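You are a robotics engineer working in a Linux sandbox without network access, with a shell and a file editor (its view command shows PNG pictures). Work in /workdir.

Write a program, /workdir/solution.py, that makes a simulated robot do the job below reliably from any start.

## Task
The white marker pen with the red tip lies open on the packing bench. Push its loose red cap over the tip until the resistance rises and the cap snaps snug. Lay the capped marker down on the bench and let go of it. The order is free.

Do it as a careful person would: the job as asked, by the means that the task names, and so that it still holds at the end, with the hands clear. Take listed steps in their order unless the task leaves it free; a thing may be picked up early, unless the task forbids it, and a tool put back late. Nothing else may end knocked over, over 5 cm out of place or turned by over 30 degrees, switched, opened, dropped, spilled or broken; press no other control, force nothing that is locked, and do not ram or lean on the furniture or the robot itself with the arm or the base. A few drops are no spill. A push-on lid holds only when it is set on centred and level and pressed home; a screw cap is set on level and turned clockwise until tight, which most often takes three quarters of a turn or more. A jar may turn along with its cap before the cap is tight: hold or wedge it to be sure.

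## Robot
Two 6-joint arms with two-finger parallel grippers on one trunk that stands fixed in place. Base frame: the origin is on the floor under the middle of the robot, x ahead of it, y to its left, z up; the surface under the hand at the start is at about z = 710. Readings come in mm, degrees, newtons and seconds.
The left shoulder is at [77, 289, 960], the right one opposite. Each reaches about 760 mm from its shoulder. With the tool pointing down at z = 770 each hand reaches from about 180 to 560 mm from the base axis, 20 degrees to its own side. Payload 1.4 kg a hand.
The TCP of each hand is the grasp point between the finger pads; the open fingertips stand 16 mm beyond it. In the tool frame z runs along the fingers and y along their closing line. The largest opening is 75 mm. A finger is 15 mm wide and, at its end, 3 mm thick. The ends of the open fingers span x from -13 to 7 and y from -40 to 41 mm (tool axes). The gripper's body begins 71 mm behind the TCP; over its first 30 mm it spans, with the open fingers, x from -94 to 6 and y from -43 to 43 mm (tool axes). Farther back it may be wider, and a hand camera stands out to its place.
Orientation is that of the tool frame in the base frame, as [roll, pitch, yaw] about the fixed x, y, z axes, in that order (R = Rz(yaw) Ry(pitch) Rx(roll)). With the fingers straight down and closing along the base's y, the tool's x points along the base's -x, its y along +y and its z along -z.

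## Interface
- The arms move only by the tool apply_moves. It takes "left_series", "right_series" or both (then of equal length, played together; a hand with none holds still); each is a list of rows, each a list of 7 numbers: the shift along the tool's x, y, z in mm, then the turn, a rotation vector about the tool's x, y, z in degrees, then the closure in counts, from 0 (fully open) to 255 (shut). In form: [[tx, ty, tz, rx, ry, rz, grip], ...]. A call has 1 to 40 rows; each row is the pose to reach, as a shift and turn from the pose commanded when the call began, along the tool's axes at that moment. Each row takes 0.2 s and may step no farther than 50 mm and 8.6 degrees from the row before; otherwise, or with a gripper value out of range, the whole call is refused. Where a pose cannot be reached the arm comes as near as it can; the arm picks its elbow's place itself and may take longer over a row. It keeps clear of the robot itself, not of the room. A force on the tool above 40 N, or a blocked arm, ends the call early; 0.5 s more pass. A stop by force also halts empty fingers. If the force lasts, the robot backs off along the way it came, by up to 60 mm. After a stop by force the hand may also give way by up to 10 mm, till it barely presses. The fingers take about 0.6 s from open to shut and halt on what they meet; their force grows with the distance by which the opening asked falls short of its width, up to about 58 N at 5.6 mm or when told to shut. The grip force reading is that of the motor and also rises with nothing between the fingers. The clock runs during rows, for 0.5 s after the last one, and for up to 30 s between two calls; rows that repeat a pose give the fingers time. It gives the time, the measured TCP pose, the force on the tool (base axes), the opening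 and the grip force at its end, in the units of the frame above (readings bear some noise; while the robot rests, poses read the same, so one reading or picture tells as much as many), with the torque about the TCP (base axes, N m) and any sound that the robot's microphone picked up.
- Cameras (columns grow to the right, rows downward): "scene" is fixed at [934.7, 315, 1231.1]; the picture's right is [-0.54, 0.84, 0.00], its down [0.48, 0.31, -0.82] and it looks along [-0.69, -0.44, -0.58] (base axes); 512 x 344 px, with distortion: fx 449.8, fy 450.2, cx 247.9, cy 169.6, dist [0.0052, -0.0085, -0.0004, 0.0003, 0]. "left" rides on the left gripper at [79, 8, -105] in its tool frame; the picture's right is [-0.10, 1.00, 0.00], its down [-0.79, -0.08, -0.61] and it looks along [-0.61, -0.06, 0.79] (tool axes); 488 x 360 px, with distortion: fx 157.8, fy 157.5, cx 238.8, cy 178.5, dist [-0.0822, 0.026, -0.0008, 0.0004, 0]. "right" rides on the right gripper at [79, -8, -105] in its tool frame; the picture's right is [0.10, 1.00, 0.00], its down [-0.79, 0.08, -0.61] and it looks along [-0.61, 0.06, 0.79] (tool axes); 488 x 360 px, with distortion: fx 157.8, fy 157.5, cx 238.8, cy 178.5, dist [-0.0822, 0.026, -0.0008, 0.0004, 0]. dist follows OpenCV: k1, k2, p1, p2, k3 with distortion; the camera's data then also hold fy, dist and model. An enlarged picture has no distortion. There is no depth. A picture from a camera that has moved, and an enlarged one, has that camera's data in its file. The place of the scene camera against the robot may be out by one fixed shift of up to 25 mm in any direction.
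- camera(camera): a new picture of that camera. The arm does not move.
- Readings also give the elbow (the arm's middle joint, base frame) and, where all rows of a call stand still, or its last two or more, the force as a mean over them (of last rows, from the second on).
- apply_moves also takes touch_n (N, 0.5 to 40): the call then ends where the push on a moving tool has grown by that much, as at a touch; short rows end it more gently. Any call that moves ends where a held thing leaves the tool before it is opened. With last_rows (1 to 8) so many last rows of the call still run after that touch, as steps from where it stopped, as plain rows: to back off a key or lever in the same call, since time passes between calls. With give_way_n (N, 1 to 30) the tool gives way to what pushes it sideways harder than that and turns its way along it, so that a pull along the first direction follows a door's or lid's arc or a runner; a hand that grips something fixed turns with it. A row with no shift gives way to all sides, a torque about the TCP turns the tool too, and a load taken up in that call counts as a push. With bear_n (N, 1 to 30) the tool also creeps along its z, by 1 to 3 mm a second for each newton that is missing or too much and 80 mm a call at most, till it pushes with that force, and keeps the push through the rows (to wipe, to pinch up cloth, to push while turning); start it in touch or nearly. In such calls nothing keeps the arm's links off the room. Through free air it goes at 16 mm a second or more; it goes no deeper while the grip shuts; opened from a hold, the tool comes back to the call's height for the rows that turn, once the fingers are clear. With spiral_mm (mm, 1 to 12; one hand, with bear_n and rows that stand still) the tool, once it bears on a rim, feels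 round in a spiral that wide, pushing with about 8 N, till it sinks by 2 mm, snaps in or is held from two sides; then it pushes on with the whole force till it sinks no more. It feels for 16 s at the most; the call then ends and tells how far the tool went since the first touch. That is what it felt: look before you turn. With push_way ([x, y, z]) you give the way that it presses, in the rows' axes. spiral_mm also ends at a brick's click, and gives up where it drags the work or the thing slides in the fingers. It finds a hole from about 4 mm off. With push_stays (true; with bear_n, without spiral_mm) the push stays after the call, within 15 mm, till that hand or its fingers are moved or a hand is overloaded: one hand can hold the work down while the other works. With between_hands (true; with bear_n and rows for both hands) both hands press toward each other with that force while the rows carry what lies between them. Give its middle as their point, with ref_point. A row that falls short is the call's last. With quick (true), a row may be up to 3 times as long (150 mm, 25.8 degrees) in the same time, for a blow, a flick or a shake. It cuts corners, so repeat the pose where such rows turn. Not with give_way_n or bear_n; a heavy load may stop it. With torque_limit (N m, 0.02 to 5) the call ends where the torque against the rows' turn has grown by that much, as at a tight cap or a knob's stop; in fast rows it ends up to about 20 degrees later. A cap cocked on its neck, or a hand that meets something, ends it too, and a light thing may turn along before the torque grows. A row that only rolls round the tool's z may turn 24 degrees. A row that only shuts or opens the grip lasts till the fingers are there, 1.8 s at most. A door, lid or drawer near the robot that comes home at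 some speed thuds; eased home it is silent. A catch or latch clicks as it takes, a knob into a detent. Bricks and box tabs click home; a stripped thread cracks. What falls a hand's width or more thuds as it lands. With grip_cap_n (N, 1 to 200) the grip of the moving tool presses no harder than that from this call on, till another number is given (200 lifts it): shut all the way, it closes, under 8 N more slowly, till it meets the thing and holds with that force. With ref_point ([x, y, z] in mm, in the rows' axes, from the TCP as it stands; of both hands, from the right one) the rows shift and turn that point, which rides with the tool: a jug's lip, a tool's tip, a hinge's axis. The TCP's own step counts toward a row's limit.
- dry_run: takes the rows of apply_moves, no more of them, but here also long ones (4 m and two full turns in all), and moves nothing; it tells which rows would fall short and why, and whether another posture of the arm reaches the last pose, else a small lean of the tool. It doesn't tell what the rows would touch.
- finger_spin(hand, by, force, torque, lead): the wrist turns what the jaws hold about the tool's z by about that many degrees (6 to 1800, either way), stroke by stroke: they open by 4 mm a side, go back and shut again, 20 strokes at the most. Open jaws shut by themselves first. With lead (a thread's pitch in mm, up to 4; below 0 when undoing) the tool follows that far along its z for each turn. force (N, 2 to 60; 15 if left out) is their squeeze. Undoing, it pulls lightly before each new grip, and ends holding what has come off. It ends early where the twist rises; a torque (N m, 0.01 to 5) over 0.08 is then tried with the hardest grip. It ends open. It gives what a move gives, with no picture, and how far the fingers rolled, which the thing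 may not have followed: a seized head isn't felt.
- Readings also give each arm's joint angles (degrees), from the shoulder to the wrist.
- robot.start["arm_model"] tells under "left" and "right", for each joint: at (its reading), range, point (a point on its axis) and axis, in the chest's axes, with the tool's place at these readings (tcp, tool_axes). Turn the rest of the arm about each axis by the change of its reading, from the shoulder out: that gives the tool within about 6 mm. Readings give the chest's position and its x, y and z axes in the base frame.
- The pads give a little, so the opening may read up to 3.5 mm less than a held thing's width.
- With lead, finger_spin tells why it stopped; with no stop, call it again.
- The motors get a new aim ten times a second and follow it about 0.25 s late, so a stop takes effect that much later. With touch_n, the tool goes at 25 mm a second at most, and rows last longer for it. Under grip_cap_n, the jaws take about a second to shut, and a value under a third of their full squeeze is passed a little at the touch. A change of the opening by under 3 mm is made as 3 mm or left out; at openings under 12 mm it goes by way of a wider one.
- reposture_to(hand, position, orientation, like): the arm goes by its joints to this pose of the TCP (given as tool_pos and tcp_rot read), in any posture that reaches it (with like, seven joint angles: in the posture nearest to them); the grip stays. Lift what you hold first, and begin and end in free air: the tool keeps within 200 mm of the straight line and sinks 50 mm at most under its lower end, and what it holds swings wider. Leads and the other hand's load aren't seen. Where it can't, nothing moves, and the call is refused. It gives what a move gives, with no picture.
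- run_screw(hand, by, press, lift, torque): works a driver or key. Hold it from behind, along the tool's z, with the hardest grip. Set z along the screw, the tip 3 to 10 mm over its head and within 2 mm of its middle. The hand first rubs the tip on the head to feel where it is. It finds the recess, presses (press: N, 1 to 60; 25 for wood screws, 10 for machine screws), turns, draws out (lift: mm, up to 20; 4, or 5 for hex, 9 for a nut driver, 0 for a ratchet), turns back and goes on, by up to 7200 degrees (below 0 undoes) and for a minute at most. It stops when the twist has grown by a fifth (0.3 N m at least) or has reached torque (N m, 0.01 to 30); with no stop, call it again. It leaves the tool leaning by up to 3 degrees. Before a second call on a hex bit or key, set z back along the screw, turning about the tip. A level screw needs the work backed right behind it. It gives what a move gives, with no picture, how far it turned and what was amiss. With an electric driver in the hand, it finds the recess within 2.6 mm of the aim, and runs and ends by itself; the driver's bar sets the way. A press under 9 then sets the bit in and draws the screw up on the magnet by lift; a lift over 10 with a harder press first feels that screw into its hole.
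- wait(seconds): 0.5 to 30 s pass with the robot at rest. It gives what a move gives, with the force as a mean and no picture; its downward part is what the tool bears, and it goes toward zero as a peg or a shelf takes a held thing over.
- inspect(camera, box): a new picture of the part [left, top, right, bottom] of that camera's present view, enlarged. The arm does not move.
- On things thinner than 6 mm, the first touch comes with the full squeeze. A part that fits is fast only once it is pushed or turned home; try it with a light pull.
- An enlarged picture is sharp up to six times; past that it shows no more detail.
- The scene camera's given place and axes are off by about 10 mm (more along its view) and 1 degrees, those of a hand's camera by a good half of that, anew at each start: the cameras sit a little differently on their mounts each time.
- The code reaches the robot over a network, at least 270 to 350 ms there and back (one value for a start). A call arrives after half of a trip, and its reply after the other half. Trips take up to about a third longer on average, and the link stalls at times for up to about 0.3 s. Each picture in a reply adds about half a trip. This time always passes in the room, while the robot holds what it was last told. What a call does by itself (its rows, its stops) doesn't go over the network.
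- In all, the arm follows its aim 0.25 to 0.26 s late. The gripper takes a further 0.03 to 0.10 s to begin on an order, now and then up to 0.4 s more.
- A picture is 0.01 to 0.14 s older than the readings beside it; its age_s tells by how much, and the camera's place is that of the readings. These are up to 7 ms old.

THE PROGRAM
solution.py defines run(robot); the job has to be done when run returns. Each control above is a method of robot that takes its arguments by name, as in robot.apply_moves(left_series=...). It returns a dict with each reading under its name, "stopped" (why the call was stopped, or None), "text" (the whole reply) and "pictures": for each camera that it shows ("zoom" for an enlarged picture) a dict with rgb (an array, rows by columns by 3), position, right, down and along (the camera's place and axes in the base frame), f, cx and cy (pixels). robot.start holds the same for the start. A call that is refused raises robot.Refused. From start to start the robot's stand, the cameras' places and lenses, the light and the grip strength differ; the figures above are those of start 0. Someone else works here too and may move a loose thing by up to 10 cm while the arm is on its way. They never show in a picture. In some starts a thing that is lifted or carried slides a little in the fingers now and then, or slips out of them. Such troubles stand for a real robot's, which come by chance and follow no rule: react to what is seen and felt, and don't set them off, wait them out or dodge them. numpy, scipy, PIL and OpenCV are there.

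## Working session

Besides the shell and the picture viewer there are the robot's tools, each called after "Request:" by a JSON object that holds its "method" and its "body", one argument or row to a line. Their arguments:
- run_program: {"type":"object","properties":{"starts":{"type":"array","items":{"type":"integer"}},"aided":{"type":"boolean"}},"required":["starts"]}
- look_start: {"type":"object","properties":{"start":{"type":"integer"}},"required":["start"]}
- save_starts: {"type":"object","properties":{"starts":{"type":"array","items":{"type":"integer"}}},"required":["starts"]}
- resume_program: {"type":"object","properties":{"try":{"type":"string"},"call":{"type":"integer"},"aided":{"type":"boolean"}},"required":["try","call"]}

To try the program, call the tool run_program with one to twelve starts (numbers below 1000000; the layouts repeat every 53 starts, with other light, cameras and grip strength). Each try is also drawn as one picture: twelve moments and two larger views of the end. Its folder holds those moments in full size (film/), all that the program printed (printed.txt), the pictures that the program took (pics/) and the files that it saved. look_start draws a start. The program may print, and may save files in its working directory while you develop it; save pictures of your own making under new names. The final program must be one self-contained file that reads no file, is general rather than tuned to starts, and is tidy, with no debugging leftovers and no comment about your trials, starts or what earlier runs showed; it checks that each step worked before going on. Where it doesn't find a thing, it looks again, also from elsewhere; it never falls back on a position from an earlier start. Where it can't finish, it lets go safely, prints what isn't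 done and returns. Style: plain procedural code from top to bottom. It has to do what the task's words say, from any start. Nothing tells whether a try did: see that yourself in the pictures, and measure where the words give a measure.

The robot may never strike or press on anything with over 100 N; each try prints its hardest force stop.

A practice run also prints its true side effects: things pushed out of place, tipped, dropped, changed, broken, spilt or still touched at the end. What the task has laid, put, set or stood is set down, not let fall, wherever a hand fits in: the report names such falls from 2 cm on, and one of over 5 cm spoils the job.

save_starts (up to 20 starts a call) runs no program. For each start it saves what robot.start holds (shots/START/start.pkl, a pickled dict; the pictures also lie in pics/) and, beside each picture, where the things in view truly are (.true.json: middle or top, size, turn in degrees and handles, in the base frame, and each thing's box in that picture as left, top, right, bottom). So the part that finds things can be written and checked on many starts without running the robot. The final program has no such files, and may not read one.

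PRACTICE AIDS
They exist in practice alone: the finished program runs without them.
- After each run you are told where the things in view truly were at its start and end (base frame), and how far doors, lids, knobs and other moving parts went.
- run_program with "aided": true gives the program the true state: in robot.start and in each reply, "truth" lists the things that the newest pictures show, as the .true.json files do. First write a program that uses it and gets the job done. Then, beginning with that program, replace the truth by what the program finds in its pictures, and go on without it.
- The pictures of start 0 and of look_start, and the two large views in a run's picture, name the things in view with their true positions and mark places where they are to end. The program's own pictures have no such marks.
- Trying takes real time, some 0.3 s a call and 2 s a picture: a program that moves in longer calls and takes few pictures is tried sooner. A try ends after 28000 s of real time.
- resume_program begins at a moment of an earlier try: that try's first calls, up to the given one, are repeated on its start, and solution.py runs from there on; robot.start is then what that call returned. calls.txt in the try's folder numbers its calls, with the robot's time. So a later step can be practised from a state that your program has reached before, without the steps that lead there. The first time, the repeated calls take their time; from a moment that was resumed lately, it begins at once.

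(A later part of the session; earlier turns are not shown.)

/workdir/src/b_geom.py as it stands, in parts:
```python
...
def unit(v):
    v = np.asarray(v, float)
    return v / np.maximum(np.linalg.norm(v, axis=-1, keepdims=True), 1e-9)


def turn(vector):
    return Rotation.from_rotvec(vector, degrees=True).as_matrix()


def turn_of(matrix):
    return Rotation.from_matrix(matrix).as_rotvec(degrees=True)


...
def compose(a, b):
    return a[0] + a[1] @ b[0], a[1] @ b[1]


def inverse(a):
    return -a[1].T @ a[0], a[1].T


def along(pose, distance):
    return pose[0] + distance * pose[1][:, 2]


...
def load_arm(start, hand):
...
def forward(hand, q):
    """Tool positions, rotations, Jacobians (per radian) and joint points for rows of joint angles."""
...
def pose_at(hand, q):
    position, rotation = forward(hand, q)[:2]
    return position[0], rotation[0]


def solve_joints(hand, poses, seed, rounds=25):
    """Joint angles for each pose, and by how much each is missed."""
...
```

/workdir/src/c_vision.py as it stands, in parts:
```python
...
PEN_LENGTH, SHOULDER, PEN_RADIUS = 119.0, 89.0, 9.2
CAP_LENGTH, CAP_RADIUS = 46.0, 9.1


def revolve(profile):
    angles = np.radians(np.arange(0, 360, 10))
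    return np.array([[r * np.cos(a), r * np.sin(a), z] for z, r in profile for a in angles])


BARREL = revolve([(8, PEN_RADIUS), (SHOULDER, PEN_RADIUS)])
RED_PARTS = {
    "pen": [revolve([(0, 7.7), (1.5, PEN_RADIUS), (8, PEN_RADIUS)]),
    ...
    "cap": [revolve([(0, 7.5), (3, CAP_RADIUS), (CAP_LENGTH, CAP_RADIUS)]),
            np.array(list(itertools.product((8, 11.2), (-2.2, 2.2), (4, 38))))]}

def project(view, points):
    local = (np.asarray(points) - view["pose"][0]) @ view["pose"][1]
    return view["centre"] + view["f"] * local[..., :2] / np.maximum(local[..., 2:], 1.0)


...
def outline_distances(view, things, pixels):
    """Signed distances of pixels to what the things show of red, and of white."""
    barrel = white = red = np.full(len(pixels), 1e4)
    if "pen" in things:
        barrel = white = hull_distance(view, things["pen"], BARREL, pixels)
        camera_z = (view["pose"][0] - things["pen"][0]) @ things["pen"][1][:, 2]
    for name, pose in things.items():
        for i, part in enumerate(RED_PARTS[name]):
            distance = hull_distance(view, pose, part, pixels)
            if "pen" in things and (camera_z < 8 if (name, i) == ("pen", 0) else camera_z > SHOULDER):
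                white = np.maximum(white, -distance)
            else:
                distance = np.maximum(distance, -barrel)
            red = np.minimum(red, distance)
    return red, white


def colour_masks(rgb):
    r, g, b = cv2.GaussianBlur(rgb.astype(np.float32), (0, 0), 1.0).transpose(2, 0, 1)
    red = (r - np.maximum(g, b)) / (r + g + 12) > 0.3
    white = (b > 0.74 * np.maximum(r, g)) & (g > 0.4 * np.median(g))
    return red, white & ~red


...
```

```bash
cd /workdir; python3 - <<'E'
s=open('src/c_vision.py').read()
s=s[:s.index('def colour_masks')]
s=s.replace('RED_PARTS = {','PARTS = {').replace('RED_PARTS[','PARTS[')
s=s.replace('''BARREL = revolve(''','''FINGER = np.array([[5.5, 0, 16], [5.8, 2.8, 16.8], [-5, 0, 16], [-46, 0, -30], [6.5, 0, -30], [6.5, 10.7, -30]])
BARREL = revolve(''')
s=s.replace('''(4, 38))))]}''','''(4, 38))))],
    "open fingers": [(FINGER + [0, FULL_OPENING / 2, 0]) * [1, side, 1] for side in (-1, 1)]}''')
s=s.replace('''CAP_LENGTH, CAP_RADIUS = 46.0, 9.1
''','''CAP_LENGTH, CAP_RADIUS = 46.0, 9.1
LENGTH = {"pen": PEN_LENGTH, "cap": CAP_LENGTH, "open fingers": 0.0}
FULL_OPENING = 75.0
''')
s+='''def colour_masks(rgb, blur):
    r, g, b = cv2.GaussianBlur(rgb.astype(np.float32), (0, 0), blur).transpose(2, 0, 1)
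    redness = (r - np.maximum(g, b)) / (r + g + 8)
    count, labels = cv2.connectedComponents((redness > 0.24).astype(np.uint8))
    strong = np.bincount(labels[redness > 0.36], minlength=count) > 0.2 * np.bincount(labels.ravel())
    red = strong[labels] & (labels > 0)
    white = (b > 0.7 * np.maximum(r, g)) & (g > 0.35 * np.median(g))
    return red, white & ~red


def sharpen(rgb, points, normals, inward, outward):
    """Moves each point along its normal onto the steepest change of colour."""
    inside = ((points > 8) & (points < np.array(rgb.shape[1::-1]) - 9)).all(1)
    points, normals = points[inside], normals[inside]
    if not len(points):
        return points, normals
    offsets = np.arange(-inward - 0.5, outward + 0.51, 0.25)
    image = cv2.GaussianBlur(rgb.astype(np.float32), (0, 0), 0.8)
    profile = 0
    for side in (-1.5, 0, 1.5):
        at = (points + side * normals[:, ::-1] * [1, -1])[:, None] + offsets[:, None] * normals[:, None]
        profile = profile + cv2.remap(image, at.astype(np.float32), None, cv2.INTER_LINEAR)
    offsets = offsets[2:-2]
    change = np.linalg.norm(profile[:, 4:] - profile[:, :-4], axis=2) * np.exp(-(offsets - offsets.mean()) ** 2 / 24)
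    return points + offsets[change.argmax(1), None] * normals, normals


def border(rgb, mask):
    """Edge points around a mask, and their outward normals."""
    mask = cv2.morphologyEx(mask.astype(np.uint8), cv2.MORPH_OPEN, np.ones((3, 3), np.uint8))
    contours = [c[:, 0] for c in cv2.findContours(mask, cv2.RETR_EXTERNAL, cv2.CHAIN_APPROX_NONE)[0] if len(c) > 24]
    if not contours:
        return np.zeros((0, 2)), np.zeros((0, 2))
    points = np.vstack(contours).astype(float)
    tangents = unit(np.vstack([np.roll(c, -3, 0) - np.roll(c, 3, 0) for c in contours]))
    every = max(2, len(points) // 300)
    return sharpen(rgb, points[::every], tangents[::every, ::-1] * [-1, 1], 2.5, 4.5)


def barrel_border(view, pen):
    """Edge points along both sides of the white barrel, sought near where the pose puts them."""
    axis = pen[0] + np.outer(np.arange(12, SHOULDER - 3, 2.0), pen[1][:, 2])
    sideways = unit(np.cross(pen[1][:, 2], view["pose"][0] - pen[0]))
    facing = np.cross(sideways, pen[1][:, 2])
    cosine = min(PEN_RADIUS / ((view["pose"][0] - pen[0]) @ facing), 0.99)
    points, normals = [], []
    for side in (-1, 1):
        line = project(view, axis + PEN_RADIUS * (cosine * facing + side * np.sqrt(1 - cosine ** 2) * sideways))
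        normal = unit(line[-1] - line[0])[::-1] * [1, -1]
        points.append(line)
        normals.append(np.tile(normal * np.sign(normal @ (line[0] - project(view, axis[0]))), (len(line), 1)))
    points, normals = sharpen(view["rgb"], np.vstack(points), np.vstack(normals), 4, 4)
    keep = sample(view["white"], points - 7 * normals)
    return points[keep], normals[keep]


def sample(mask, pixels):
    """The mask's values at the pixels; False outside the picture."""
    pixels = np.round(pixels).astype(int)
    clipped = np.clip(pixels, 0, np.array(mask.shape[::-1]) - 1)
    return mask[clipped[..., 1], clipped[..., 0]] & (pixels == clipped).all(-1)


def make_view(picture, pose):
    rgb, f, centre = picture["rgb"], picture["f"], np.array([picture["cx"], picture["cy"]])
    if "dist" in picture:
        given = np.array([[f, 0, centre[0]], [0, picture.get("fy", f), centre[1]], [0, 0, 1]])
        ideal = np.array([[f, 0, centre[0]], [0, f, centre[1]], [0, 0, 1]])
        rgb = cv2.undistort(rgb, given, np.array(picture["dist"]), None, ideal)
    red, white = colour_masks(rgb, 0.5 if "dist" in picture else 1.0)
    return {"pose": pose, "f": f, "centre": centre, "rgb": rgb, "red": red, "white": white,
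            "edges": [border(rgb, red), (np.zeros((0, 2)), np.zeros((0, 2)))]}


def nudge(pose, change, pivot):
    rotation = turn(change[3:])
    return pivot + rotation @ (pose[0] - pivot) + change[:3], rotation @ pose[1]


def edge_misses(view, things, outward=0.0):
    (red, red_normals), (white, white_normals) = view["edges"]
    distances = outline_distances(view, things, np.vstack([red + outward * red_normals, white + outward * white_normals]))
    return np.r_[distances[0][:len(red)], distances[1][len(red):]]


def fit(views, things, spreads, reach=30.0, rounds=12):
    """Moves the things until their outlines lie on the edges in the views.

    The spreads say how far each thing may stray from its given pose (shift, tilt, roll), and reach
    from how many pixels away an edge may pull at first. All views but the first may move too.
    Gives the new poses and the moved views."""
    pivots = {name: along(pose, LENGTH[name] / 2) for name, pose in things.items()}
    middle = np.mean(list(pivots.values()), 0)
    spread = np.concatenate([np.repeat(spreads[name], (3, 2, 1)) for name in things]
                            + [np.repeat((25.0, 5.0), 3)] * (len(views) - 1))

    def placed(x):
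        x = x.reshape(-1, 6)
        moved = {}
        for (name, pose), c in zip(things.items(), x):
            rolled = pose[0], pose[1] @ turn([0, 0, c[5]])
            moved[name] = nudge(rolled, np.r_[c[:3], pose[1][:, :2] @ c[3:5]], pivots[name])
        return moved, views[:1] + [dict(v, pose=nudge(v["pose"], c, middle))
                                   for v, c in zip(views[1:], x[len(things):])]

    def misses(x, outward=0.0):
        moved, seen = placed(x)
        return np.concatenate([edge_misses(v, moved, outward) for v in seen])

    x = np.zeros(len(spread))
    for scale in np.r_[np.geomspace(reach, 1.0, rounds - 2), 1.0, 1.0]:
        miss = misses(x)
        facing = misses(x, 1.0) - miss > 0.6
        weight = facing / (1 + (miss / scale) ** 2) ** 2 / (2.0 * scale) ** 2
        slopes = np.column_stack([(misses(x + 0.1 * e) - miss) / 0.1 for e in np.eye(len(x))])
        normal = slopes.T @ (weight[:, None] * slopes) + np.diag(spread ** -2.0)
        step = np.linalg.solve(normal, slopes.T @ (weight * miss) + x / spread ** 2)
        x -= step / max(1.0, np.abs(step).max() / 12)
    return placed(x)


def support(view, things):
    """How many edge points lie on the things' outline; the nearer, the more each counts."""
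    return float(np.sum(1 / (1 + edge_misses(view, things) ** 2)))


def overlap(view, things, name):
    """The share of a thing's red parts that is red in the view, less any red just around them."""
    corners = project(view, things[name][0] + np.vstack(PARTS[name]) @ things[name][1].T)
    pitch = max(1.0, np.ptp(corners, axis=0).max() / 90)
    low = np.maximum(corners.min(0) - 6 * pitch, -200)
    high = np.minimum(corners.max(0) + 6 * pitch, np.array(view["red"].shape[::-1]) + 200)
    if (high - low < 2 * pitch).any():
        return 0.0
    pixels = np.stack(np.meshgrid(*[np.arange(a, b, pitch) for a, b in zip(low, high)]), -1).reshape(-1, 2)
    everything = outline_distances(view, things, pixels)[0]
    own = outline_distances(view, {name: things[name]}, pixels)[0]
    seen = sample(view["red"], pixels)
    expected = (own < 0) & (everything < 0)
    stray = seen & (everything > 1) & (own < 4 * pitch)
    return float(np.sum(seen & expected) / max(1, expected.sum() + stray.sum()))


def polish(views, things, spreads):
    """Refines a fit with the barrel's edges and with the place of the cap's clip."""
    if "pen" in things:
        views = [dict(v, edges=[v["edges"][0], barrel_border(v, things["pen"])]) for v in views]
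    return fit(views, things, spreads, 3.0, 6)


def with_clip(view, cap, spread):
    """Fits the cap with its clip at several places around it and keeps the best."""
    tries = [fit([view], {"cap": (cap[0], cap[1] @ turn([0, 0, roll]))}, {"cap": spread}, 6.0, 7)[0]
             for roll in range(0, 360, 45)]
    return max(tries, key=lambda things: support(view, things))["cap"]


def slide_onto_red(view, things, names):
    """Shifts the named things across the view to where their red parts best cover the red in it."""
    red = view["red"][::3, ::3].astype(np.float32)
    rows, columns = red.shape
    pixels = 3.0 * np.stack(np.meshgrid(np.arange(columns), np.arange(rows)), -1).reshape(-1, 2)
    others = {name: pose for name, pose in things.items() if name not in names}
    if others:
        red *= outline_distances(view, others, pixels)[0].reshape(red.shape) > 4
    distance = outline_distances(view, {name: things[name] for name in names}, pixels)[0].reshape(red.shape)
    template = cv2.GaussianBlur((distance < 0) - 0.6 * ((distance >= 0) & (distance < 9)), (0, 0), 1.5)
    pad = 60
    match = cv2.matchTemplate(np.pad(red, pad), template.astype(np.float32), cv2.TM_CCORR)
    shift = 3.0 * (np.array(cv2.minMaxLoc(match)[3]) - pad)
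    middle = np.mean([along(things[name], LENGTH[name] / 2) for name in names], 0)
    depth = (middle - view["pose"][0]) @ view["pose"][1][:, 2]
    move = view["pose"][1][:, :2] @ shift * depth / view["f"]
    return {name: (pose[0] + move * (name in names), pose[1]) for name, pose in things.items()}
'''
open('src/c_vision.py','w').write(s)
E
cat > src/d_robot.py <<'E'


# ---------------------------------------------------------------- moving

STIFFNESS = np.array([80.0, 80.0, 80.0, 10.0, 10.0, 10.0])   # of each joint, N m per radian
PLAY = np.array([0.15, 0.55, 0.3, 0.35, 0.3, 0.3])           # how far friction makes each joint trail

# Balls (centre in the tool frame, radius) that enclose fingers, camera, rack and motor.
HAND_BALLS = np.array([[0, 0, 4, 12], [-12, 0, -22, 24], [-30, 0, -52, 40], [86, 0, -114, 16], [45, 0, -120, 10],
                       [-78, 32, -80, 20], [-78, -32, -80, 20], [-10, 32, -80, 20], [-10, -32, -80, 20],
                       [-44, 0, -120, 42], [-44, 0, -166, 45]], float)


def read(reply):
    for hand in HANDS:
        arm = state[hand]
        rotation = Rotation.from_euler("xyz", reply[hand + "_tcp_rot"], degrees=True).as_matrix()
        arm["pose"] = np.array(reply[hand + "_tool_pos"], float), rotation
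        arm["q"] = solve_joints(hand, [arm["pose"]], np.array(reply[hand + "_joint angles"])[JOINTS], 3)[0][0]
        arm["width"] = reply[hand + "_width"]
        arm["force"] = np.array(reply[hand + "_wrist_force"])
    return reply


def balls(hand, q):
    """Centres (for each row of joint angles) and radii of balls around the hand, the arm and what it holds."""
    position, rotation, _, points = forward(hand, q)
    local, radii = HAND_BALLS[:, :3], HAND_BALLS[:, 3]
    for name, pose in state[hand]["holds"].items():
        local = np.vstack([local, [along(pose, z) for z in np.linspace(8, LENGTH[name] - 8, 5)]])
        radii = np.r_[radii, [9.0] * 5]
    forearm = np.stack([points[:, 2] + share * (points[:, 3] - points[:, 2]) for share in (0.25, 0.5, 0.75, 1)], 1)
    return (np.concatenate([forearm, position[:, None] + local @ rotation.transpose(0, 2, 1)], 1),
            np.r_[[42.0] * 4, radii])


def height(hand, q, without=()):
    """Height of the lowest part over the bench."""
    centres, radii = balls(hand, q)
    return np.delete(centres[..., 2] - radii, list(without), 1).min(1) - BENCH_Z


def room_between(q_left, q_right):
    """Least distance between the two arms, for every pair of their rows of joint angles."""
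    (a, a_radii), (b, b_radii) = balls("left", q_left), balls("right", q_right)
    distances = np.linalg.norm(a[:, None, :, None] - b[None, :, None], axis=-1) - a_radii[:, None] - b_radii
    return distances.min((2, 3))


def joint_margin(hand, q):
    """Distance to the nearest joint limit; the elbow's limit is the stretched arm."""
    low, high = state[hand]["range"]
    return np.minimum(q - low - [0, 0, 12, 0, 0, 0], high - q).min(-1)


def play_rows(robot, paths, **options):
    """Sends joint commands, a list of equal length for each moving hand, as rows of tool poses."""
    for first in range(0, len(next(iter(paths.values()))), 40):
        series = {}
        for hand, path in paths.items():
            arm = state[hand]
            back = inverse(pose_at(hand, arm["q"] + arm["lead"]))
            steps = [compose(back, pose) for pose in zip(*forward(hand, path[first:first + 40])[:2])]
            series[hand + "_series"] = [[*map(float, p), *map(float, turn_of(r)), arm["grip"]] for p, r in steps]
        reply = read(robot.apply_moves(**series, **options))
        for hand, path in paths.items():
            state[hand]["lead"] = path[:first + 40][-1] - state[hand]["q"]
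        if reply["stopped"]:
            for hand in paths:
                state[hand]["lead"] = np.zeros(6)
            return False
    return True


def spread_out(hand, stations, pace):
    """Joint commands through the stations, about pace mm apart and slower at both ends."""
    fine = np.vstack([np.linspace(a, b, 20, endpoint=False) for a, b in zip(stations, stations[1:])] + [stations[-1]])
    position, rotation = forward(hand, fine)[:2]
    turns = np.linalg.norm(turn_of(rotation[1:] @ rotation[:-1].transpose(0, 2, 1)), axis=1)
    lengths = np.maximum(np.linalg.norm(np.diff(position, axis=0), axis=1), 5 * turns)
    way = np.r_[0, np.cumsum(lengths + 1e-6)]
    share = np.linspace(0, 1, int(np.ceil(1.3 * way[-1] / pace)) + 1)[1:]
    share -= 0.3 * np.sin(2 * np.pi * share) / (2 * np.pi)
    return np.column_stack([np.interp(share * way[-1], way, joint) for joint in fine.T])


def move(robot, hand, stations, pace=25.0, **options):
    """Moves through free air along joint stations, taking up each joint's play first."""
    arm = state[hand]
    arm["lead"] = np.clip(arm["lead"], -PLAY, PLAY)
    before = arm["q"]
    last_leg = stations[-1] - (stations[-2] if len(stations) > 1 else before)
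    lead = np.where(np.abs(last_leg) > 0.06, np.sign(last_leg) * PLAY, arm["lead"])
    path = np.vstack([before, spread_out(hand, [before, *stations], pace), stations[-1]]) + lead
    arrived = play_rows(robot, {hand: path}, **options)
    if arrived:
        follows = (arm["q"] - before) * np.sign(last_leg) > 0.1
        arm["lead"] = np.where(follows, lead, arm["lead"])
    return arrived


def joints_for(hand, pose):
    return solve_joints(hand, [pose], state[hand]["q"])[0][0]


def reach(robot, hand, pose, tolerance=3.0, tries=3, pace=15.0):
    """Goes to a nearby pose and corrects until the readings agree with it."""
    q = joints_for(hand, pose)
    for _ in range(tries):
        if not move(robot, hand, [q], pace):
            return False
        if np.linalg.norm(state[hand]["pose"][0] - pose_at(hand, q)[0]) < tolerance:
            break
    return True


def raised(hand, q, clearance):
    position, rotation = pose_at(hand, q)
    rise = max(0.0, clearance - height(hand, q)[0])
    return solve_joints(hand, [(position + rise * UP, rotation)], q)[0][0]


def travel(robot, hand, q, clearance=60.0):
    """Goes to a far posture: up from the bench, across, and down again."""
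    now = state[hand]["q"]
    for extra in range(0, 160, 20):
        stations = [raised(hand, end, clearance + extra) for end in (now, q)]
        if height(hand, np.linspace(*stations, 15)).min() > clearance - 8:
            break
    return move(robot, hand, stations + [q] * bool(np.abs(q - stations[1]).max() > 0.5))


def set_grip(robot, hand, opening, force=200, rows=3):
    state[hand]["grip"] = int(round(255 * (1 - opening / FULL_OPENING)))
    command = state[hand]["q"] + state[hand]["lead"]
    play_rows(robot, {hand: np.tile(command, (rows, 1))}, grip_cap_n=force)


# ---------------------------------------------------------------- cameras

def picture_pose(picture):
    axes = np.array([picture["right"], picture["down"], picture["along"]]).T
    return np.array(picture["position"], float), Rotation.from_matrix(axes).as_matrix()


def camera_pose(camera):
    if camera == "scene":
        return state["scene"]["pose"]
    return compose(state[camera]["pose"], state[camera]["mount"])


def wide_view(robot, camera):
    return make_view(robot.camera(camera=camera)["pictures"][camera], camera_pose(camera))


def close_view(robot, camera, points, margin):
    """An enlarged view of the points and of margin mm around them."""
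    lens, pose = state[camera]["lens"], camera_pose(camera)
    local = (np.array(points) - pose[0]) @ pose[1]
    local = np.vstack([local + [x * margin, y * margin, 0] for x in (-1, 1) for y in (-1, 1)])
    flat = np.clip(local[:, :2] / np.maximum(local[:, 2:], 20), -1.5, 1.5)
    square = (flat ** 2).sum(1, keepdims=True)
    k1, k2 = lens.get("dist", (0, 0))[:2]
    pixels = [lens["cx"], lens["cy"]] + lens["f"] * flat * (1 + k1 * square + k2 * square ** 2)
    size = np.array(lens["rgb"].shape[1::-1])
    half = size * np.clip((np.ptp(pixels, axis=0) / size).max(), 1 / 6, 1) / 2
    middle = np.clip((pixels.min(0) + pixels.max(0)) / 2, half, size - half)
    box = [int(round(v)) for v in (*(middle - half), *(middle + half))]
    return make_view(robot.inspect(camera=camera, box=box)["pictures"]["zoom"], pose)


def ends(things):
    return [along(pose, z) for name, pose in things.items() for z in (0, LENGTH[name])]


def calibrate(robot, hand):
    """Finds where the hand's camera really sits from the outline of the open fingertips."""
    arm = state[hand]
    tips = [arm["pose"][0] + arm["pose"][1] @ [5, side * FULL_OPENING / 2, 10] for side in (-1, 1)]
    view = dict(close_view(robot, hand, tips, 22), pose=arm["mount"])
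    brightness = cv2.GaussianBlur(view["rgb"].max(2).astype(np.float32), (0, 0), 1.0)
    view["edges"][0] = border(view["rgb"], (brightness < 0.5 * np.percentile(brightness, 60)) & ~view["red"])
    tries = [fit([view], {"open fingers": (np.array([x, 0.0, -x]), np.eye(3))}, {"open fingers": (5, 0.3, 0.3)},
                 15.0)[0] for x in (0, -5, 5)]
    best = max(tries, key=lambda things: support(view, things))
    if support(view, best) < 0.25 * len(view["edges"][0][0]) or np.linalg.norm(best["open fingers"][0]) > 18:
        return False
    arm["mount"] = compose(inverse(best["open fingers"]), arm["mount"])
    return True


def set_up(robot):
    state.clear()
    for hand in HANDS:
        state[hand] = dict(load_arm(robot.start, hand), lead=np.zeros(6), grip=0, holds={})
    read(robot.start)
    pictures = robot.start["pictures"]
    state["scene"] = {"lens": pictures["scene"], "pose": picture_pose(pictures["scene"])}
    for hand in HANDS:
        state[hand]["lens"] = pictures[hand]
        state[hand]["mount"] = compose(inverse(state[hand]["pose"]), picture_pose(pictures[hand]))
E
cat > t4.py <<'E'
exec(open('dev.py').read())
class Fake:
    def __init__(s,start,z): s.start=start; s.z=z
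    def inspect(s,camera,box): s.box=box; return s.z[camera]
ims=[]
for s in [0,2,3,4,5,6,7,8]:
    L=pickle.load(open(f'runs/006_start{s}/log.pkl','rb'))
    rb=Fake(L[0][1],{'left':L[1][1],'right':L[2][1]}); set_up(rb)
    for h in HANDS:
        m=state[h]['mount']; t=time.time()
        ok=calibrate(rb,h); print(s,h,ok,rb.box,m[0],state[h]['mount'][0]-[79.3,8 if h=='left' else -8,-105],turn_of(state[h]['mount'][1]@m[1].T),round(time.time()-t,2))
E
python3 t4.py
```

```text
0 left True [171, 115, 306, 214] [  79.31    8.18 -105.56] [-5.59  3.31 -0.95] [-0.05  0.05 -0.01] 0.09
0 right True [172, 117, 307, 216] [  80.36   -8.61 -104.22] [-1.36  3.67 -6.46] [-0.07  0.04  0.05] 0.09
2 left True [172, 116, 307, 215] [  79.67    7.73 -105.14] [-4.24 -4.44  9.3 ] [0.   0.04 0.06] 0.09
2 right True [172, 115, 308, 215] [  78.96   -9.41 -104.22] [ 4.69 -0.39 -2.65] [-0.02  0.04 -0.04] 0.07
3 left True [172, 115, 307, 215] [  79.41    7.66 -105.34] [ 5.2  -2.   -1.19] [-0.11  0.02  0.1 ] 0.06
3 right True [172, 115, 307, 215] [  78.48   -8.79 -104.55] [ 4.85  2.01 -0.43] [-0.08  0.05  0.07] 0.06
4 left True [173, 115, 307, 214] [  79.45    7.25 -105.86] [ 1.72 -2.47  4.51] [ 0.06  0.04 -0.09] 0.07
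4 right True [170, 113, 306, 214] [  77.13   -7.47 -104.53] [-1.14 -0.46 -4.35] [ 0.14  0.05 -0.05] 0.07
5 left True [172, 115, 307, 214] [  79.28    8.06 -105.52] [ 8.19 -0.99 -6.44] [-0.08  0.04  0.06] 0.06
5 right True [172, 117, 307, 216] [  80.45   -9.   -104.37] [-8.63 -6.69  5.66] [-0.05  0.    0.04] 0.06
6 left True [172, 115, 307, 214] [  78.98    7.51 -105.1 ] [ 8.62 -2.97  2.83] [-0.14  0.06  0.13] 0.07
6 right True [169, 115, 304, 215] [  79.1    -6.63 -104.51] [-1.44  1.58  1.43] [-0.06  0.05  0.11] 0.07
7 left True [172, 114, 308, 214] [  78.96    7.21 -105.08] [ 3.64 -2.93 -4.49] [ 0.11  0.04 -0.05] 0.06
7 right True [169, 114, 305, 214] [  78.78   -6.56 -104.55] [ 3.19 -1.4   2.25] [ 0.16  0.04 -0.05] 0.06
8 left True [172, 115, 307, 214] [  78.88    7.76 -105.45] [ 1.28 -5.83  2.7 ] [ 0.19 -0.01 -0.15] 0.07
8 right True [169, 116, 305, 216] [  79.72   -6.59 -104.4 ] [ 5.06 -2.85  0.26] [ 0.04  0.02 -0.03] 0.07
```

```bash
cd /workdir && ls -la . src runs && cat src/a_head.py src/b_geom.py
```

```text
.:
total 7180
drwxr-xr-x  7 agent agent    4096 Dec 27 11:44 .
drwxr-xr-x 22 root  root     4096 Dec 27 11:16 ..
-rw-r--r--  1 agent agent     758 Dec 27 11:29 an3.py
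-rw-r--r--  1 agent agent    1905 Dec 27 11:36 asm.py
-rw-r--r--  1 agent agent    1298 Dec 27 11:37 dev.py
-rw-r--r--  1 agent agent    1305 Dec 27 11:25 e1.py
-rw-r--r--  1 agent agent    1160 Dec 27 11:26 e2.py
-rw-r--r--  1 agent agent     814 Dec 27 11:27 e3.py
-rw-r--r--  1 agent agent     366 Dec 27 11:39 e4.py
-rw-r--r--  1 agent agent    1748 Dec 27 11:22 kin.py
-rw-r--r--  1 agent agent    2437 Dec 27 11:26 lib0.py
-rw-r--r--  1 agent agent 1424397 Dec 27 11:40 m.png
-rw-r--r--  1 agent agent 1237448 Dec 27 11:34 m2.png
-rw-r--r--  1 agent agent 1029721 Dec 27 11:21 m_h.png
-rw-r--r--  1 agent agent 2962473 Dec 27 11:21 m_scene.png
-rw-r--r--  1 agent agent  580527 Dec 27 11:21 m_z.png
-rw-r--r--  1 agent agent     769 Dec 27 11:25 mo.py
-rw-r--r--  1 agent agent     643 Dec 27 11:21 mont.py
drwxr-xr-x  2 agent agent    4096 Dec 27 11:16 pics
-rw-r--r--  1 agent agent     848 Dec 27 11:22 reach.py
drwxr-xr-x 13 agent agent    4096 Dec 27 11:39 runs
drwxr-xr-x 42 agent agent    4096 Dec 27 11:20 shots
-rw-r--r--  1 agent agent    2803 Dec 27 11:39 solution.py
drwxr-xr-x  2 agent agent    4096 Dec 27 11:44 src
drwxr-xr-x  3 agent agent    4096 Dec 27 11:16 start0
-rw-r--r--  1 agent agent    1241 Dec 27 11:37 t1.py
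-rw-r--r--  1 agent agent     768 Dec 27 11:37 t2.py
-rw-r--r--  1 agent agent    2353 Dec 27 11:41 t3.py
-rw-r--r--  1 agent agent     544 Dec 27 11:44 t4.py
-rw-r--r--  1 agent agent     807 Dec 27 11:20 tab.py
-rw-r--r--  1 agent agent     812 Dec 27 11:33 tips0.py

runs:
total 52
drwxr-xr-x 13 agent agent 4096 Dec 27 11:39 .
drwxr-xr-x  7 agent agent 4096 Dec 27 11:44 ..
drwxr-xr-x  4 agent agent 4096 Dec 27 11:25 003_start0
drwxr-xr-x  4 agent agent 4096 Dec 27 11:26 004_start15
drwxr-xr-x  4 agent agent 4096 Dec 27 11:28 005_start1
drwxr-xr-x  4 agent agent 4096 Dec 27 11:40 006_start0
drwxr-xr-x  4 agent agent 4096 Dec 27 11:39 006_start2
drwxr-xr-x  4 agent agent 4096 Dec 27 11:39 006_start3
drwxr-xr-x  4 agent agent 4096 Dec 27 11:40 006_start4
drwxr-xr-x  4 agent agent 4096 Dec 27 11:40 006_start5
drwxr-xr-x  4 agent agent 4096 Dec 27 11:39 006_start6
drwxr-xr-x  4 agent agent 4096 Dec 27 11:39 006_start7
drwxr-xr-x  4 agent agent 4096 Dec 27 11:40 006_start8

src:
total 40
drwxr-xr-x 2 agent agent  4096 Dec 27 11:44 .
drwxr-xr-x 7 agent agent  4096 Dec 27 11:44 ..
-rw-r--r-- 1 agent agent   471 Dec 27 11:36 a_head.py
-rw-r--r-- 1 agent agent  3875 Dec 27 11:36 b_geom.py
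-rw-r--r-- 1 agent agent 11740 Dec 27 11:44 c_vision.py
-rw-r--r-- 1 agent agent  9388 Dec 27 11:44 d_robot.py
"""Caps the marker: one hand holds the pen, the other pushes the cap on, then the pen is laid down.

Lengths are in mm, angles in degrees. A pose is a pair (position, rotation matrix). The z axis of
the pen runs from its butt to its tip, that of the cap from its closed end to its mouth.
"""
import itertools

import cv2
import numpy as np
from scipy.spatial.transform import Rotation

HANDS = ("left", "right")
UP = np.array([0.0, 0.0, 1.0])
BENCH_Z = 710.0

state = {}


# ---------------------------------------------------------------- geometry

def unit(v):
    v = np.asarray(v, float)
    return v / np.maximum(np.linalg.norm(v, axis=-1, keepdims=True), 1e-9)


def turn(vector):
    return Rotation.from_rotvec(vector, degrees=True).as_matrix()


def turn_of(matrix):
    return Rotation.from_matrix(matrix).as_rotvec(degrees=True)


def turn_onto(a, b):
    """Rotation vector of the shortest turn from direction a to direction b."""
    axis = np.cross(a, b)
    return unit(axis) * np.degrees(np.arctan2(np.linalg.norm(axis), np.dot(a, b)))


def heading(azimuth, elevation=0.0):
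    a, e = np.radians(azimuth), np.radians(elevation)
    return np.array([np.cos(a) * np.cos(e), np.sin(a) * np.cos(e), np.sin(e)])


def frame_along(z, x_hint=UP):
    z = unit(z)
    y = np.cross(z, x_hint)
    y = unit(y if np.linalg.norm(y) > 1e-3 else np.cross(z, [1.0, 0.0, 0.0]))
    return np.column_stack([np.cross(y, z), y, z])


def compose(a, b):
    return a[0] + a[1] @ b[0], a[1] @ b[1]


def inverse(a):
    return -a[1].T @ a[0], a[1].T


def along(pose, distance):
    return pose[0] + distance * pose[1][:, 2]


def tool_rotation(azimuth, lean, roll=0.0):
    """Fingers down, leaning towards the azimuth (which lowers the camera), then rolled about it."""
    return turn([0, 0, azimuth]) @ turn([roll, 0, 0]) @ turn([0, -lean, 0]) @ np.diag([-1.0, 1.0, -1.0])


# ---------------------------------------------------------------- arm model

JOINTS = [0, 1, 3, 4, 5, 6]


def load_arm(start, hand):
    model = start["arm_model"][hand]
    chest, axes = np.array(start["chest position"]), np.array(start["chest axes"]).T
    return {"at": np.array(model["at"])[JOINTS],
            "range": np.array(model["range"])[JOINTS].T,
            "axis": unit(np.array(model["axis"])[JOINTS] @ axes.T),
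            "point": np.array(model["point"])[JOINTS] @ axes.T + chest,
            "tcp": axes @ model["tcp"] + chest,
            "rotation": Rotation.from_matrix(axes @ np.array(model["tool_axes"]).T).as_matrix()}


def forward(hand, q):
    """Tool positions, rotations, Jacobians (per radian) and joint points for rows of joint angles."""
    arm, q = state[hand], np.atleast_2d(q)
    rotation, shift = np.tile(np.eye(3), (len(q), 1, 1)), np.zeros((len(q), 3))
    axes, points = [], []
    for axis, point, angle in zip(arm["axis"], arm["point"], (q - arm["at"]).T):
        axes.append(rotation @ axis)
        points.append(rotation @ point + shift)
        rotation = rotation @ turn(np.outer(angle, axis))
        shift = points[-1] - rotation @ point
    tcp = rotation @ arm["tcp"] + shift
    axes, points = np.stack(axes, 1), np.stack(points, 1)
    jacobian = np.concatenate([np.cross(axes, tcp[:, None] - points), axes], 2).transpose(0, 2, 1)
    return tcp, rotation @ arm["rotation"], jacobian, points


def pose_at(hand, q):
    position, rotation = forward(hand, q)[:2]
    return position[0], rotation[0]


def solve_joints(hand, poses, seed, rounds=25):
    """Joint angles for each pose, and by how much each is missed."""
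    positions, rotations = np.array([p[0] for p in poses]), np.array([p[1] for p in poses])
    q = np.tile(np.array(seed, float), (len(poses), 1))
    weight = np.array([1, 1, 1, 200, 200, 200.0])
    for _ in range(rounds):
        position, rotation, jacobian, _ = forward(hand, q)
        miss = np.c_[positions - position, np.radians(turn_of(rotations @ rotation.transpose(0, 2, 1)))] * weight
        jacobian = jacobian * weight[:, None]
        normal = jacobian.transpose(0, 2, 1) @ jacobian + 150 * np.eye(6)
        step = np.degrees(np.linalg.solve(normal, jacobian.transpose(0, 2, 1) @ miss[..., None])[..., 0])
        step *= 25 / np.maximum(np.abs(step).max(1, keepdims=True), 25)
        q = np.clip(q + step, *state[hand]["range"])
    return q, np.linalg.norm(miss, axis=1)
```

```bash
cd /workdir && cat src/c_vision.py
```

```text
# ---------------------------------------------------------------- shapes and their outlines in a picture

PEN_LENGTH, SHOULDER, PEN_RADIUS = 119.0, 89.0, 9.2
CAP_LENGTH, CAP_RADIUS = 46.0, 9.1
LENGTH = {"pen": PEN_LENGTH, "cap": CAP_LENGTH, "open fingers": 0.0}
FULL_OPENING = 75.0


def revolve(profile):
    angles = np.radians(np.arange(0, 360, 10))
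    return np.array([[r * np.cos(a), r * np.sin(a), z] for z, r in profile for a in angles])


FINGER = np.array([[5.5, 0, 16], [5.8, 2.8, 16.8], [-5, 0, 16], [-46, 0, -30], [6.5, 0, -30], [6.5, 10.7, -30]])
BARREL = revolve([(8, PEN_RADIUS), (SHOULDER, PEN_RADIUS)])
PARTS = {
    "pen": [revolve([(0, 7.7), (1.5, PEN_RADIUS), (8, PEN_RADIUS)]),
            revolve([(SHOULDER, 6.35), (102.5, 6.35), (111, 3.7)]),
            revolve([(111, 2.0), (116, 2.0), (PEN_LENGTH, 0.6)])],
    "cap": [revolve([(0, 7.5), (3, CAP_RADIUS), (CAP_LENGTH, CAP_RADIUS)]),
            np.array(list(itertools.product((8, 11.2), (-2.2, 2.2), (4, 38))))],
    "open fingers": [(FINGER + [0, FULL_OPENING / 2, 0]) * [1, side, 1] for side in (-1, 1)]}


def project(view, points):
    local = (np.asarray(points) - view["pose"][0]) @ view["pose"][1]
    return view["centre"] + view["f"] * local[..., :2] / np.maximum(local[..., 2:], 1.0)


def ray(view, pixel):
    return view["pose"][1] @ unit(np.append((np.asarray(pixel) - view["centre"]) / view["f"], 1.0))


def hull_distance(view, pose, part, pixels):
    """Signed distance in pixels to the outline of a convex part; negative inside."""
    corners = cv2.convexHull(project(view, pose[0] + part @ pose[1].T).astype(np.float32))[:, 0].astype(float)
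    sides = np.roll(corners, -1, 0) - corners
    normals = unit(np.c_[sides[:, 1], -sides[:, 0]])
    return (pixels @ normals.T - (corners * normals).sum(1)).max(1)


def outline_distances(view, things, pixels):
    """Signed distances of pixels to what the things show of red, and of white."""
    barrel = white = red = np.full(len(pixels), 1e4)
    if "pen" in things:
        barrel = white = hull_distance(view, things["pen"], BARREL, pixels)
        camera_z = (view["pose"][0] - things["pen"][0]) @ things["pen"][1][:, 2]
    for name, pose in things.items():
        for i, part in enumerate(PARTS[name]):
            distance = hull_distance(view, pose, part, pixels)
            if "pen" in things and (camera_z < 8 if (name, i) == ("pen", 0) else camera_z > SHOULDER):
                white = np.maximum(white, -distance)
            else:
                distance = np.maximum(distance, -barrel)
            red = np.minimum(red, distance)
    return red, white


def colour_masks(rgb, blur):
    r, g, b = cv2.GaussianBlur(rgb.astype(np.float32), (0, 0), blur).transpose(2, 0, 1)
    redness = (r - np.maximum(g, b)) / (r + g + 8)
    count, labels = cv2.connectedComponents((redness > 0.24).astype(np.uint8))
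    strong = np.bincount(labels[redness > 0.36], minlength=count) > 0.2 * np.bincount(labels.ravel())
    red = strong[labels] & (labels > 0)
    white = (b > 0.7 * np.maximum(r, g)) & (g > 0.35 * np.median(g))
    return red, white & ~red


def sharpen(rgb, points, normals, inward, outward):
    """Moves each point along its normal onto the steepest change of colour."""
    inside = ((points > 8) & (points < np.array(rgb.shape[1::-1]) - 9)).all(1)
    points, normals = points[inside], normals[inside]
    if not len(points):
        return points, normals
    offsets = np.arange(-inward - 0.5, outward + 0.51, 0.25)
    image = cv2.GaussianBlur(rgb.astype(np.float32), (0, 0), 0.8)
    profile = 0
    for side in (-1.5, 0, 1.5):
        at = (points + side * normals[:, ::-1] * [1, -1])[:, None] + offsets[:, None] * normals[:, None]
        profile = profile + cv2.remap(image, at.astype(np.float32), None, cv2.INTER_LINEAR)
    offsets = offsets[2:-2]
    change = np.linalg.norm(profile[:, 4:] - profile[:, :-4], axis=2) * np.exp(-(offsets - offsets.mean()) ** 2 / 24)
    return points + offsets[change.argmax(1), None] * normals, normals


def border(rgb, mask):
    """Edge points around a mask, and their outward normals."""
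    mask = cv2.morphologyEx(mask.astype(np.uint8), cv2.MORPH_OPEN, np.ones((3, 3), np.uint8))
    contours = [c[:, 0] for c in cv2.findContours(mask, cv2.RETR_EXTERNAL, cv2.CHAIN_APPROX_NONE)[0] if len(c) > 24]
    if not contours:
        return np.zeros((0, 2)), np.zeros((0, 2))
    points = np.vstack(contours).astype(float)
    tangents = unit(np.vstack([np.roll(c, -3, 0) - np.roll(c, 3, 0) for c in contours]))
    every = max(2, len(points) // 300)
    return sharpen(rgb, points[::every], tangents[::every, ::-1] * [-1, 1], 2.5, 4.5)


def barrel_border(view, pen):
    """Edge points along both sides of the white barrel, sought near where the pose puts them."""
    axis = pen[0] + np.outer(np.arange(12, SHOULDER - 3, 2.0), pen[1][:, 2])
    sideways = unit(np.cross(pen[1][:, 2], view["pose"][0] - pen[0]))
    facing = np.cross(sideways, pen[1][:, 2])
    cosine = min(PEN_RADIUS / ((view["pose"][0] - pen[0]) @ facing), 0.99)
    points, normals = [], []
    for side in (-1, 1):
        line = project(view, axis + PEN_RADIUS * (cosine * facing + side * np.sqrt(1 - cosine ** 2) * sideways))
        normal = unit(line[-1] - line[0])[::-1] * [1, -1]
        points.append(line)
        normals.append(np.tile(normal * np.sign(normal @ (line[0] - project(view, axis[0]))), (len(line), 1)))
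    points, normals = sharpen(view["rgb"], np.vstack(points), np.vstack(normals), 4, 4)
    keep = sample(view["white"], points - 7 * normals)
    return points[keep], normals[keep]


def sample(mask, pixels):
    """The mask's values at the pixels; False outside the picture."""
    pixels = np.round(pixels).astype(int)
    clipped = np.clip(pixels, 0, np.array(mask.shape[::-1]) - 1)
    return mask[clipped[..., 1], clipped[..., 0]] & (pixels == clipped).all(-1)


def make_view(picture, pose):
    rgb, f, centre = picture["rgb"], picture["f"], np.array([picture["cx"], picture["cy"]])
    if "dist" in picture:
        given = np.array([[f, 0, centre[0]], [0, picture.get("fy", f), centre[1]], [0, 0, 1]])
        ideal = np.array([[f, 0, centre[0]], [0, f, centre[1]], [0, 0, 1]])
        rgb = cv2.undistort(rgb, given, np.array(picture["dist"]), None, ideal)
    red, white = colour_masks(rgb, 0.5 if "dist" in picture else 1.0)
    return {"pose": pose, "f": f, "centre": centre, "rgb": rgb, "red": red, "white": white,
            "edges": [border(rgb, red), (np.zeros((0, 2)), np.zeros((0, 2)))]}


def nudge(pose, change, pivot):
    rotation = turn(change[3:])
    return pivot + rotation @ (pose[0] - pivot) + change[:3], rotation @ pose[1]


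def edge_misses(view, things, outward=0.0):
    (red, red_normals), (white, white_normals) = view["edges"]
    distances = outline_distances(view, things, np.vstack([red + outward * red_normals, white + outward * white_normals]))
    return np.r_[distances[0][:len(red)], distances[1][len(red):]]


def fit(views, things, spreads, reach=30.0, rounds=12):
    """Moves the things until their outlines lie on the edges in the views.

    The spreads say how far each thing may stray from its given pose (shift, tilt, roll), and reach
    from how many pixels away an edge may pull at first. All views but the first may move too.
    Gives the new poses and the moved views."""
    pivots = {name: along(pose, LENGTH[name] / 2) for name, pose in things.items()}
    middle = np.mean(list(pivots.values()), 0)
    spread = np.concatenate([np.repeat(spreads[name], (3, 2, 1)) for name in things]
                            + [np.repeat((25.0, 5.0), 3)] * (len(views) - 1))

    def placed(x):
        x = x.reshape(-1, 6)
        moved = {}
        for (name, pose), c in zip(things.items(), x):
            rolled = pose[0], pose[1] @ turn([0, 0, c[5]])
            moved[name] = nudge(rolled, np.r_[c[:3], pose[1][:, :2] @ c[3:5]], pivots[name])
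        return moved, views[:1] + [dict(v, pose=nudge(v["pose"], c, middle))
                                   for v, c in zip(views[1:], x[len(things):])]

    def misses(x, outward=0.0):
        moved, seen = placed(x)
        return np.concatenate([edge_misses(v, moved, outward) for v in seen])

    x = np.zeros(len(spread))
    for scale in np.r_[np.geomspace(reach, 1.0, rounds - 2), 1.0, 1.0]:
        miss = misses(x)
        facing = misses(x, 1.0) - miss > 0.6
        weight = facing / (1 + (miss / scale) ** 2) ** 2 / (2.0 * scale) ** 2
        slopes = np.column_stack([(misses(x + 0.1 * e) - miss) / 0.1 for e in np.eye(len(x))])
        normal = slopes.T @ (weight[:, None] * slopes) + np.diag(spread ** -2.0)
        step = np.linalg.solve(normal, slopes.T @ (weight * miss) + x / spread ** 2)
        x -= step / max(1.0, np.abs(step).max() / 12)
    return placed(x)


def support(view, things):
    """How many edge points lie on the things' outline; the nearer, the more each counts."""
    return float(np.sum(1 / (1 + edge_misses(view, things) ** 2)))


def overlap(view, things, name):
    """The share of a thing's red parts that is red in the view, less any red just around them."""
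    corners = project(view, things[name][0] + np.vstack(PARTS[name]) @ things[name][1].T)
    pitch = max(1.0, np.ptp(corners, axis=0).max() / 90)
    low = np.maximum(corners.min(0) - 6 * pitch, -200)
    high = np.minimum(corners.max(0) + 6 * pitch, np.array(view["red"].shape[::-1]) + 200)
    if (high - low < 2 * pitch).any():
        return 0.0
    pixels = np.stack(np.meshgrid(*[np.arange(a, b, pitch) for a, b in zip(low, high)]), -1).reshape(-1, 2)
    everything = outline_distances(view, things, pixels)[0]
    own = outline_distances(view, {name: things[name]}, pixels)[0]
    seen = sample(view["red"], pixels)
    expected = (own < 0) & (everything < 0)
    stray = seen & (everything > 1) & (own < 4 * pitch)
    return float(np.sum(seen & expected) / max(1, expected.sum() + stray.sum()))


def polish(views, things, spreads):
    """Refines a fit with the barrel's edges and with the place of the cap's clip."""
    if "pen" in things:
        views = [dict(v, edges=[v["edges"][0], barrel_border(v, things["pen"])]) for v in views]
    return fit(views, things, spreads, 3.0, 6)


def with_clip(view, cap, spread):
    """Fits the cap with its clip at several places around it and keeps the best."""
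    tries = [fit([view], {"cap": (cap[0], cap[1] @ turn([0, 0, roll]))}, {"cap": spread}, 6.0, 7)[0]
             for roll in range(0, 360, 45)]
    return max(tries, key=lambda things: support(view, things))["cap"]


def slide_onto_red(view, things, names):
    """Shifts the named things across the view to where their red parts best cover the red in it."""
    red = view["red"][::3, ::3].astype(np.float32)
    rows, columns = red.shape
    pixels = 3.0 * np.stack(np.meshgrid(np.arange(columns), np.arange(rows)), -1).reshape(-1, 2)
    others = {name: pose for name, pose in things.items() if name not in names}
    if others:
        red *= outline_distances(view, others, pixels)[0].reshape(red.shape) > 4
    distance = outline_distances(view, {name: things[name] for name in names}, pixels)[0].reshape(red.shape)
    template = cv2.GaussianBlur((distance < 0) - 0.6 * ((distance >= 0) & (distance < 9)), (0, 0), 1.5)
    pad = 60
    match = cv2.matchTemplate(np.pad(red, pad), template.astype(np.float32), cv2.TM_CCORR)
    shift = 3.0 * (np.array(cv2.minMaxLoc(match)[3]) - pad)
    middle = np.mean([along(things[name], LENGTH[name] / 2) for name in names], 0)
    depth = (middle - view["pose"][0]) @ view["pose"][1][:, 2]
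    move = view["pose"][1][:, :2] @ shift * depth / view["f"]
    return {name: (pose[0] + move * (name in names), pose[1]) for name, pose in things.items()}
```

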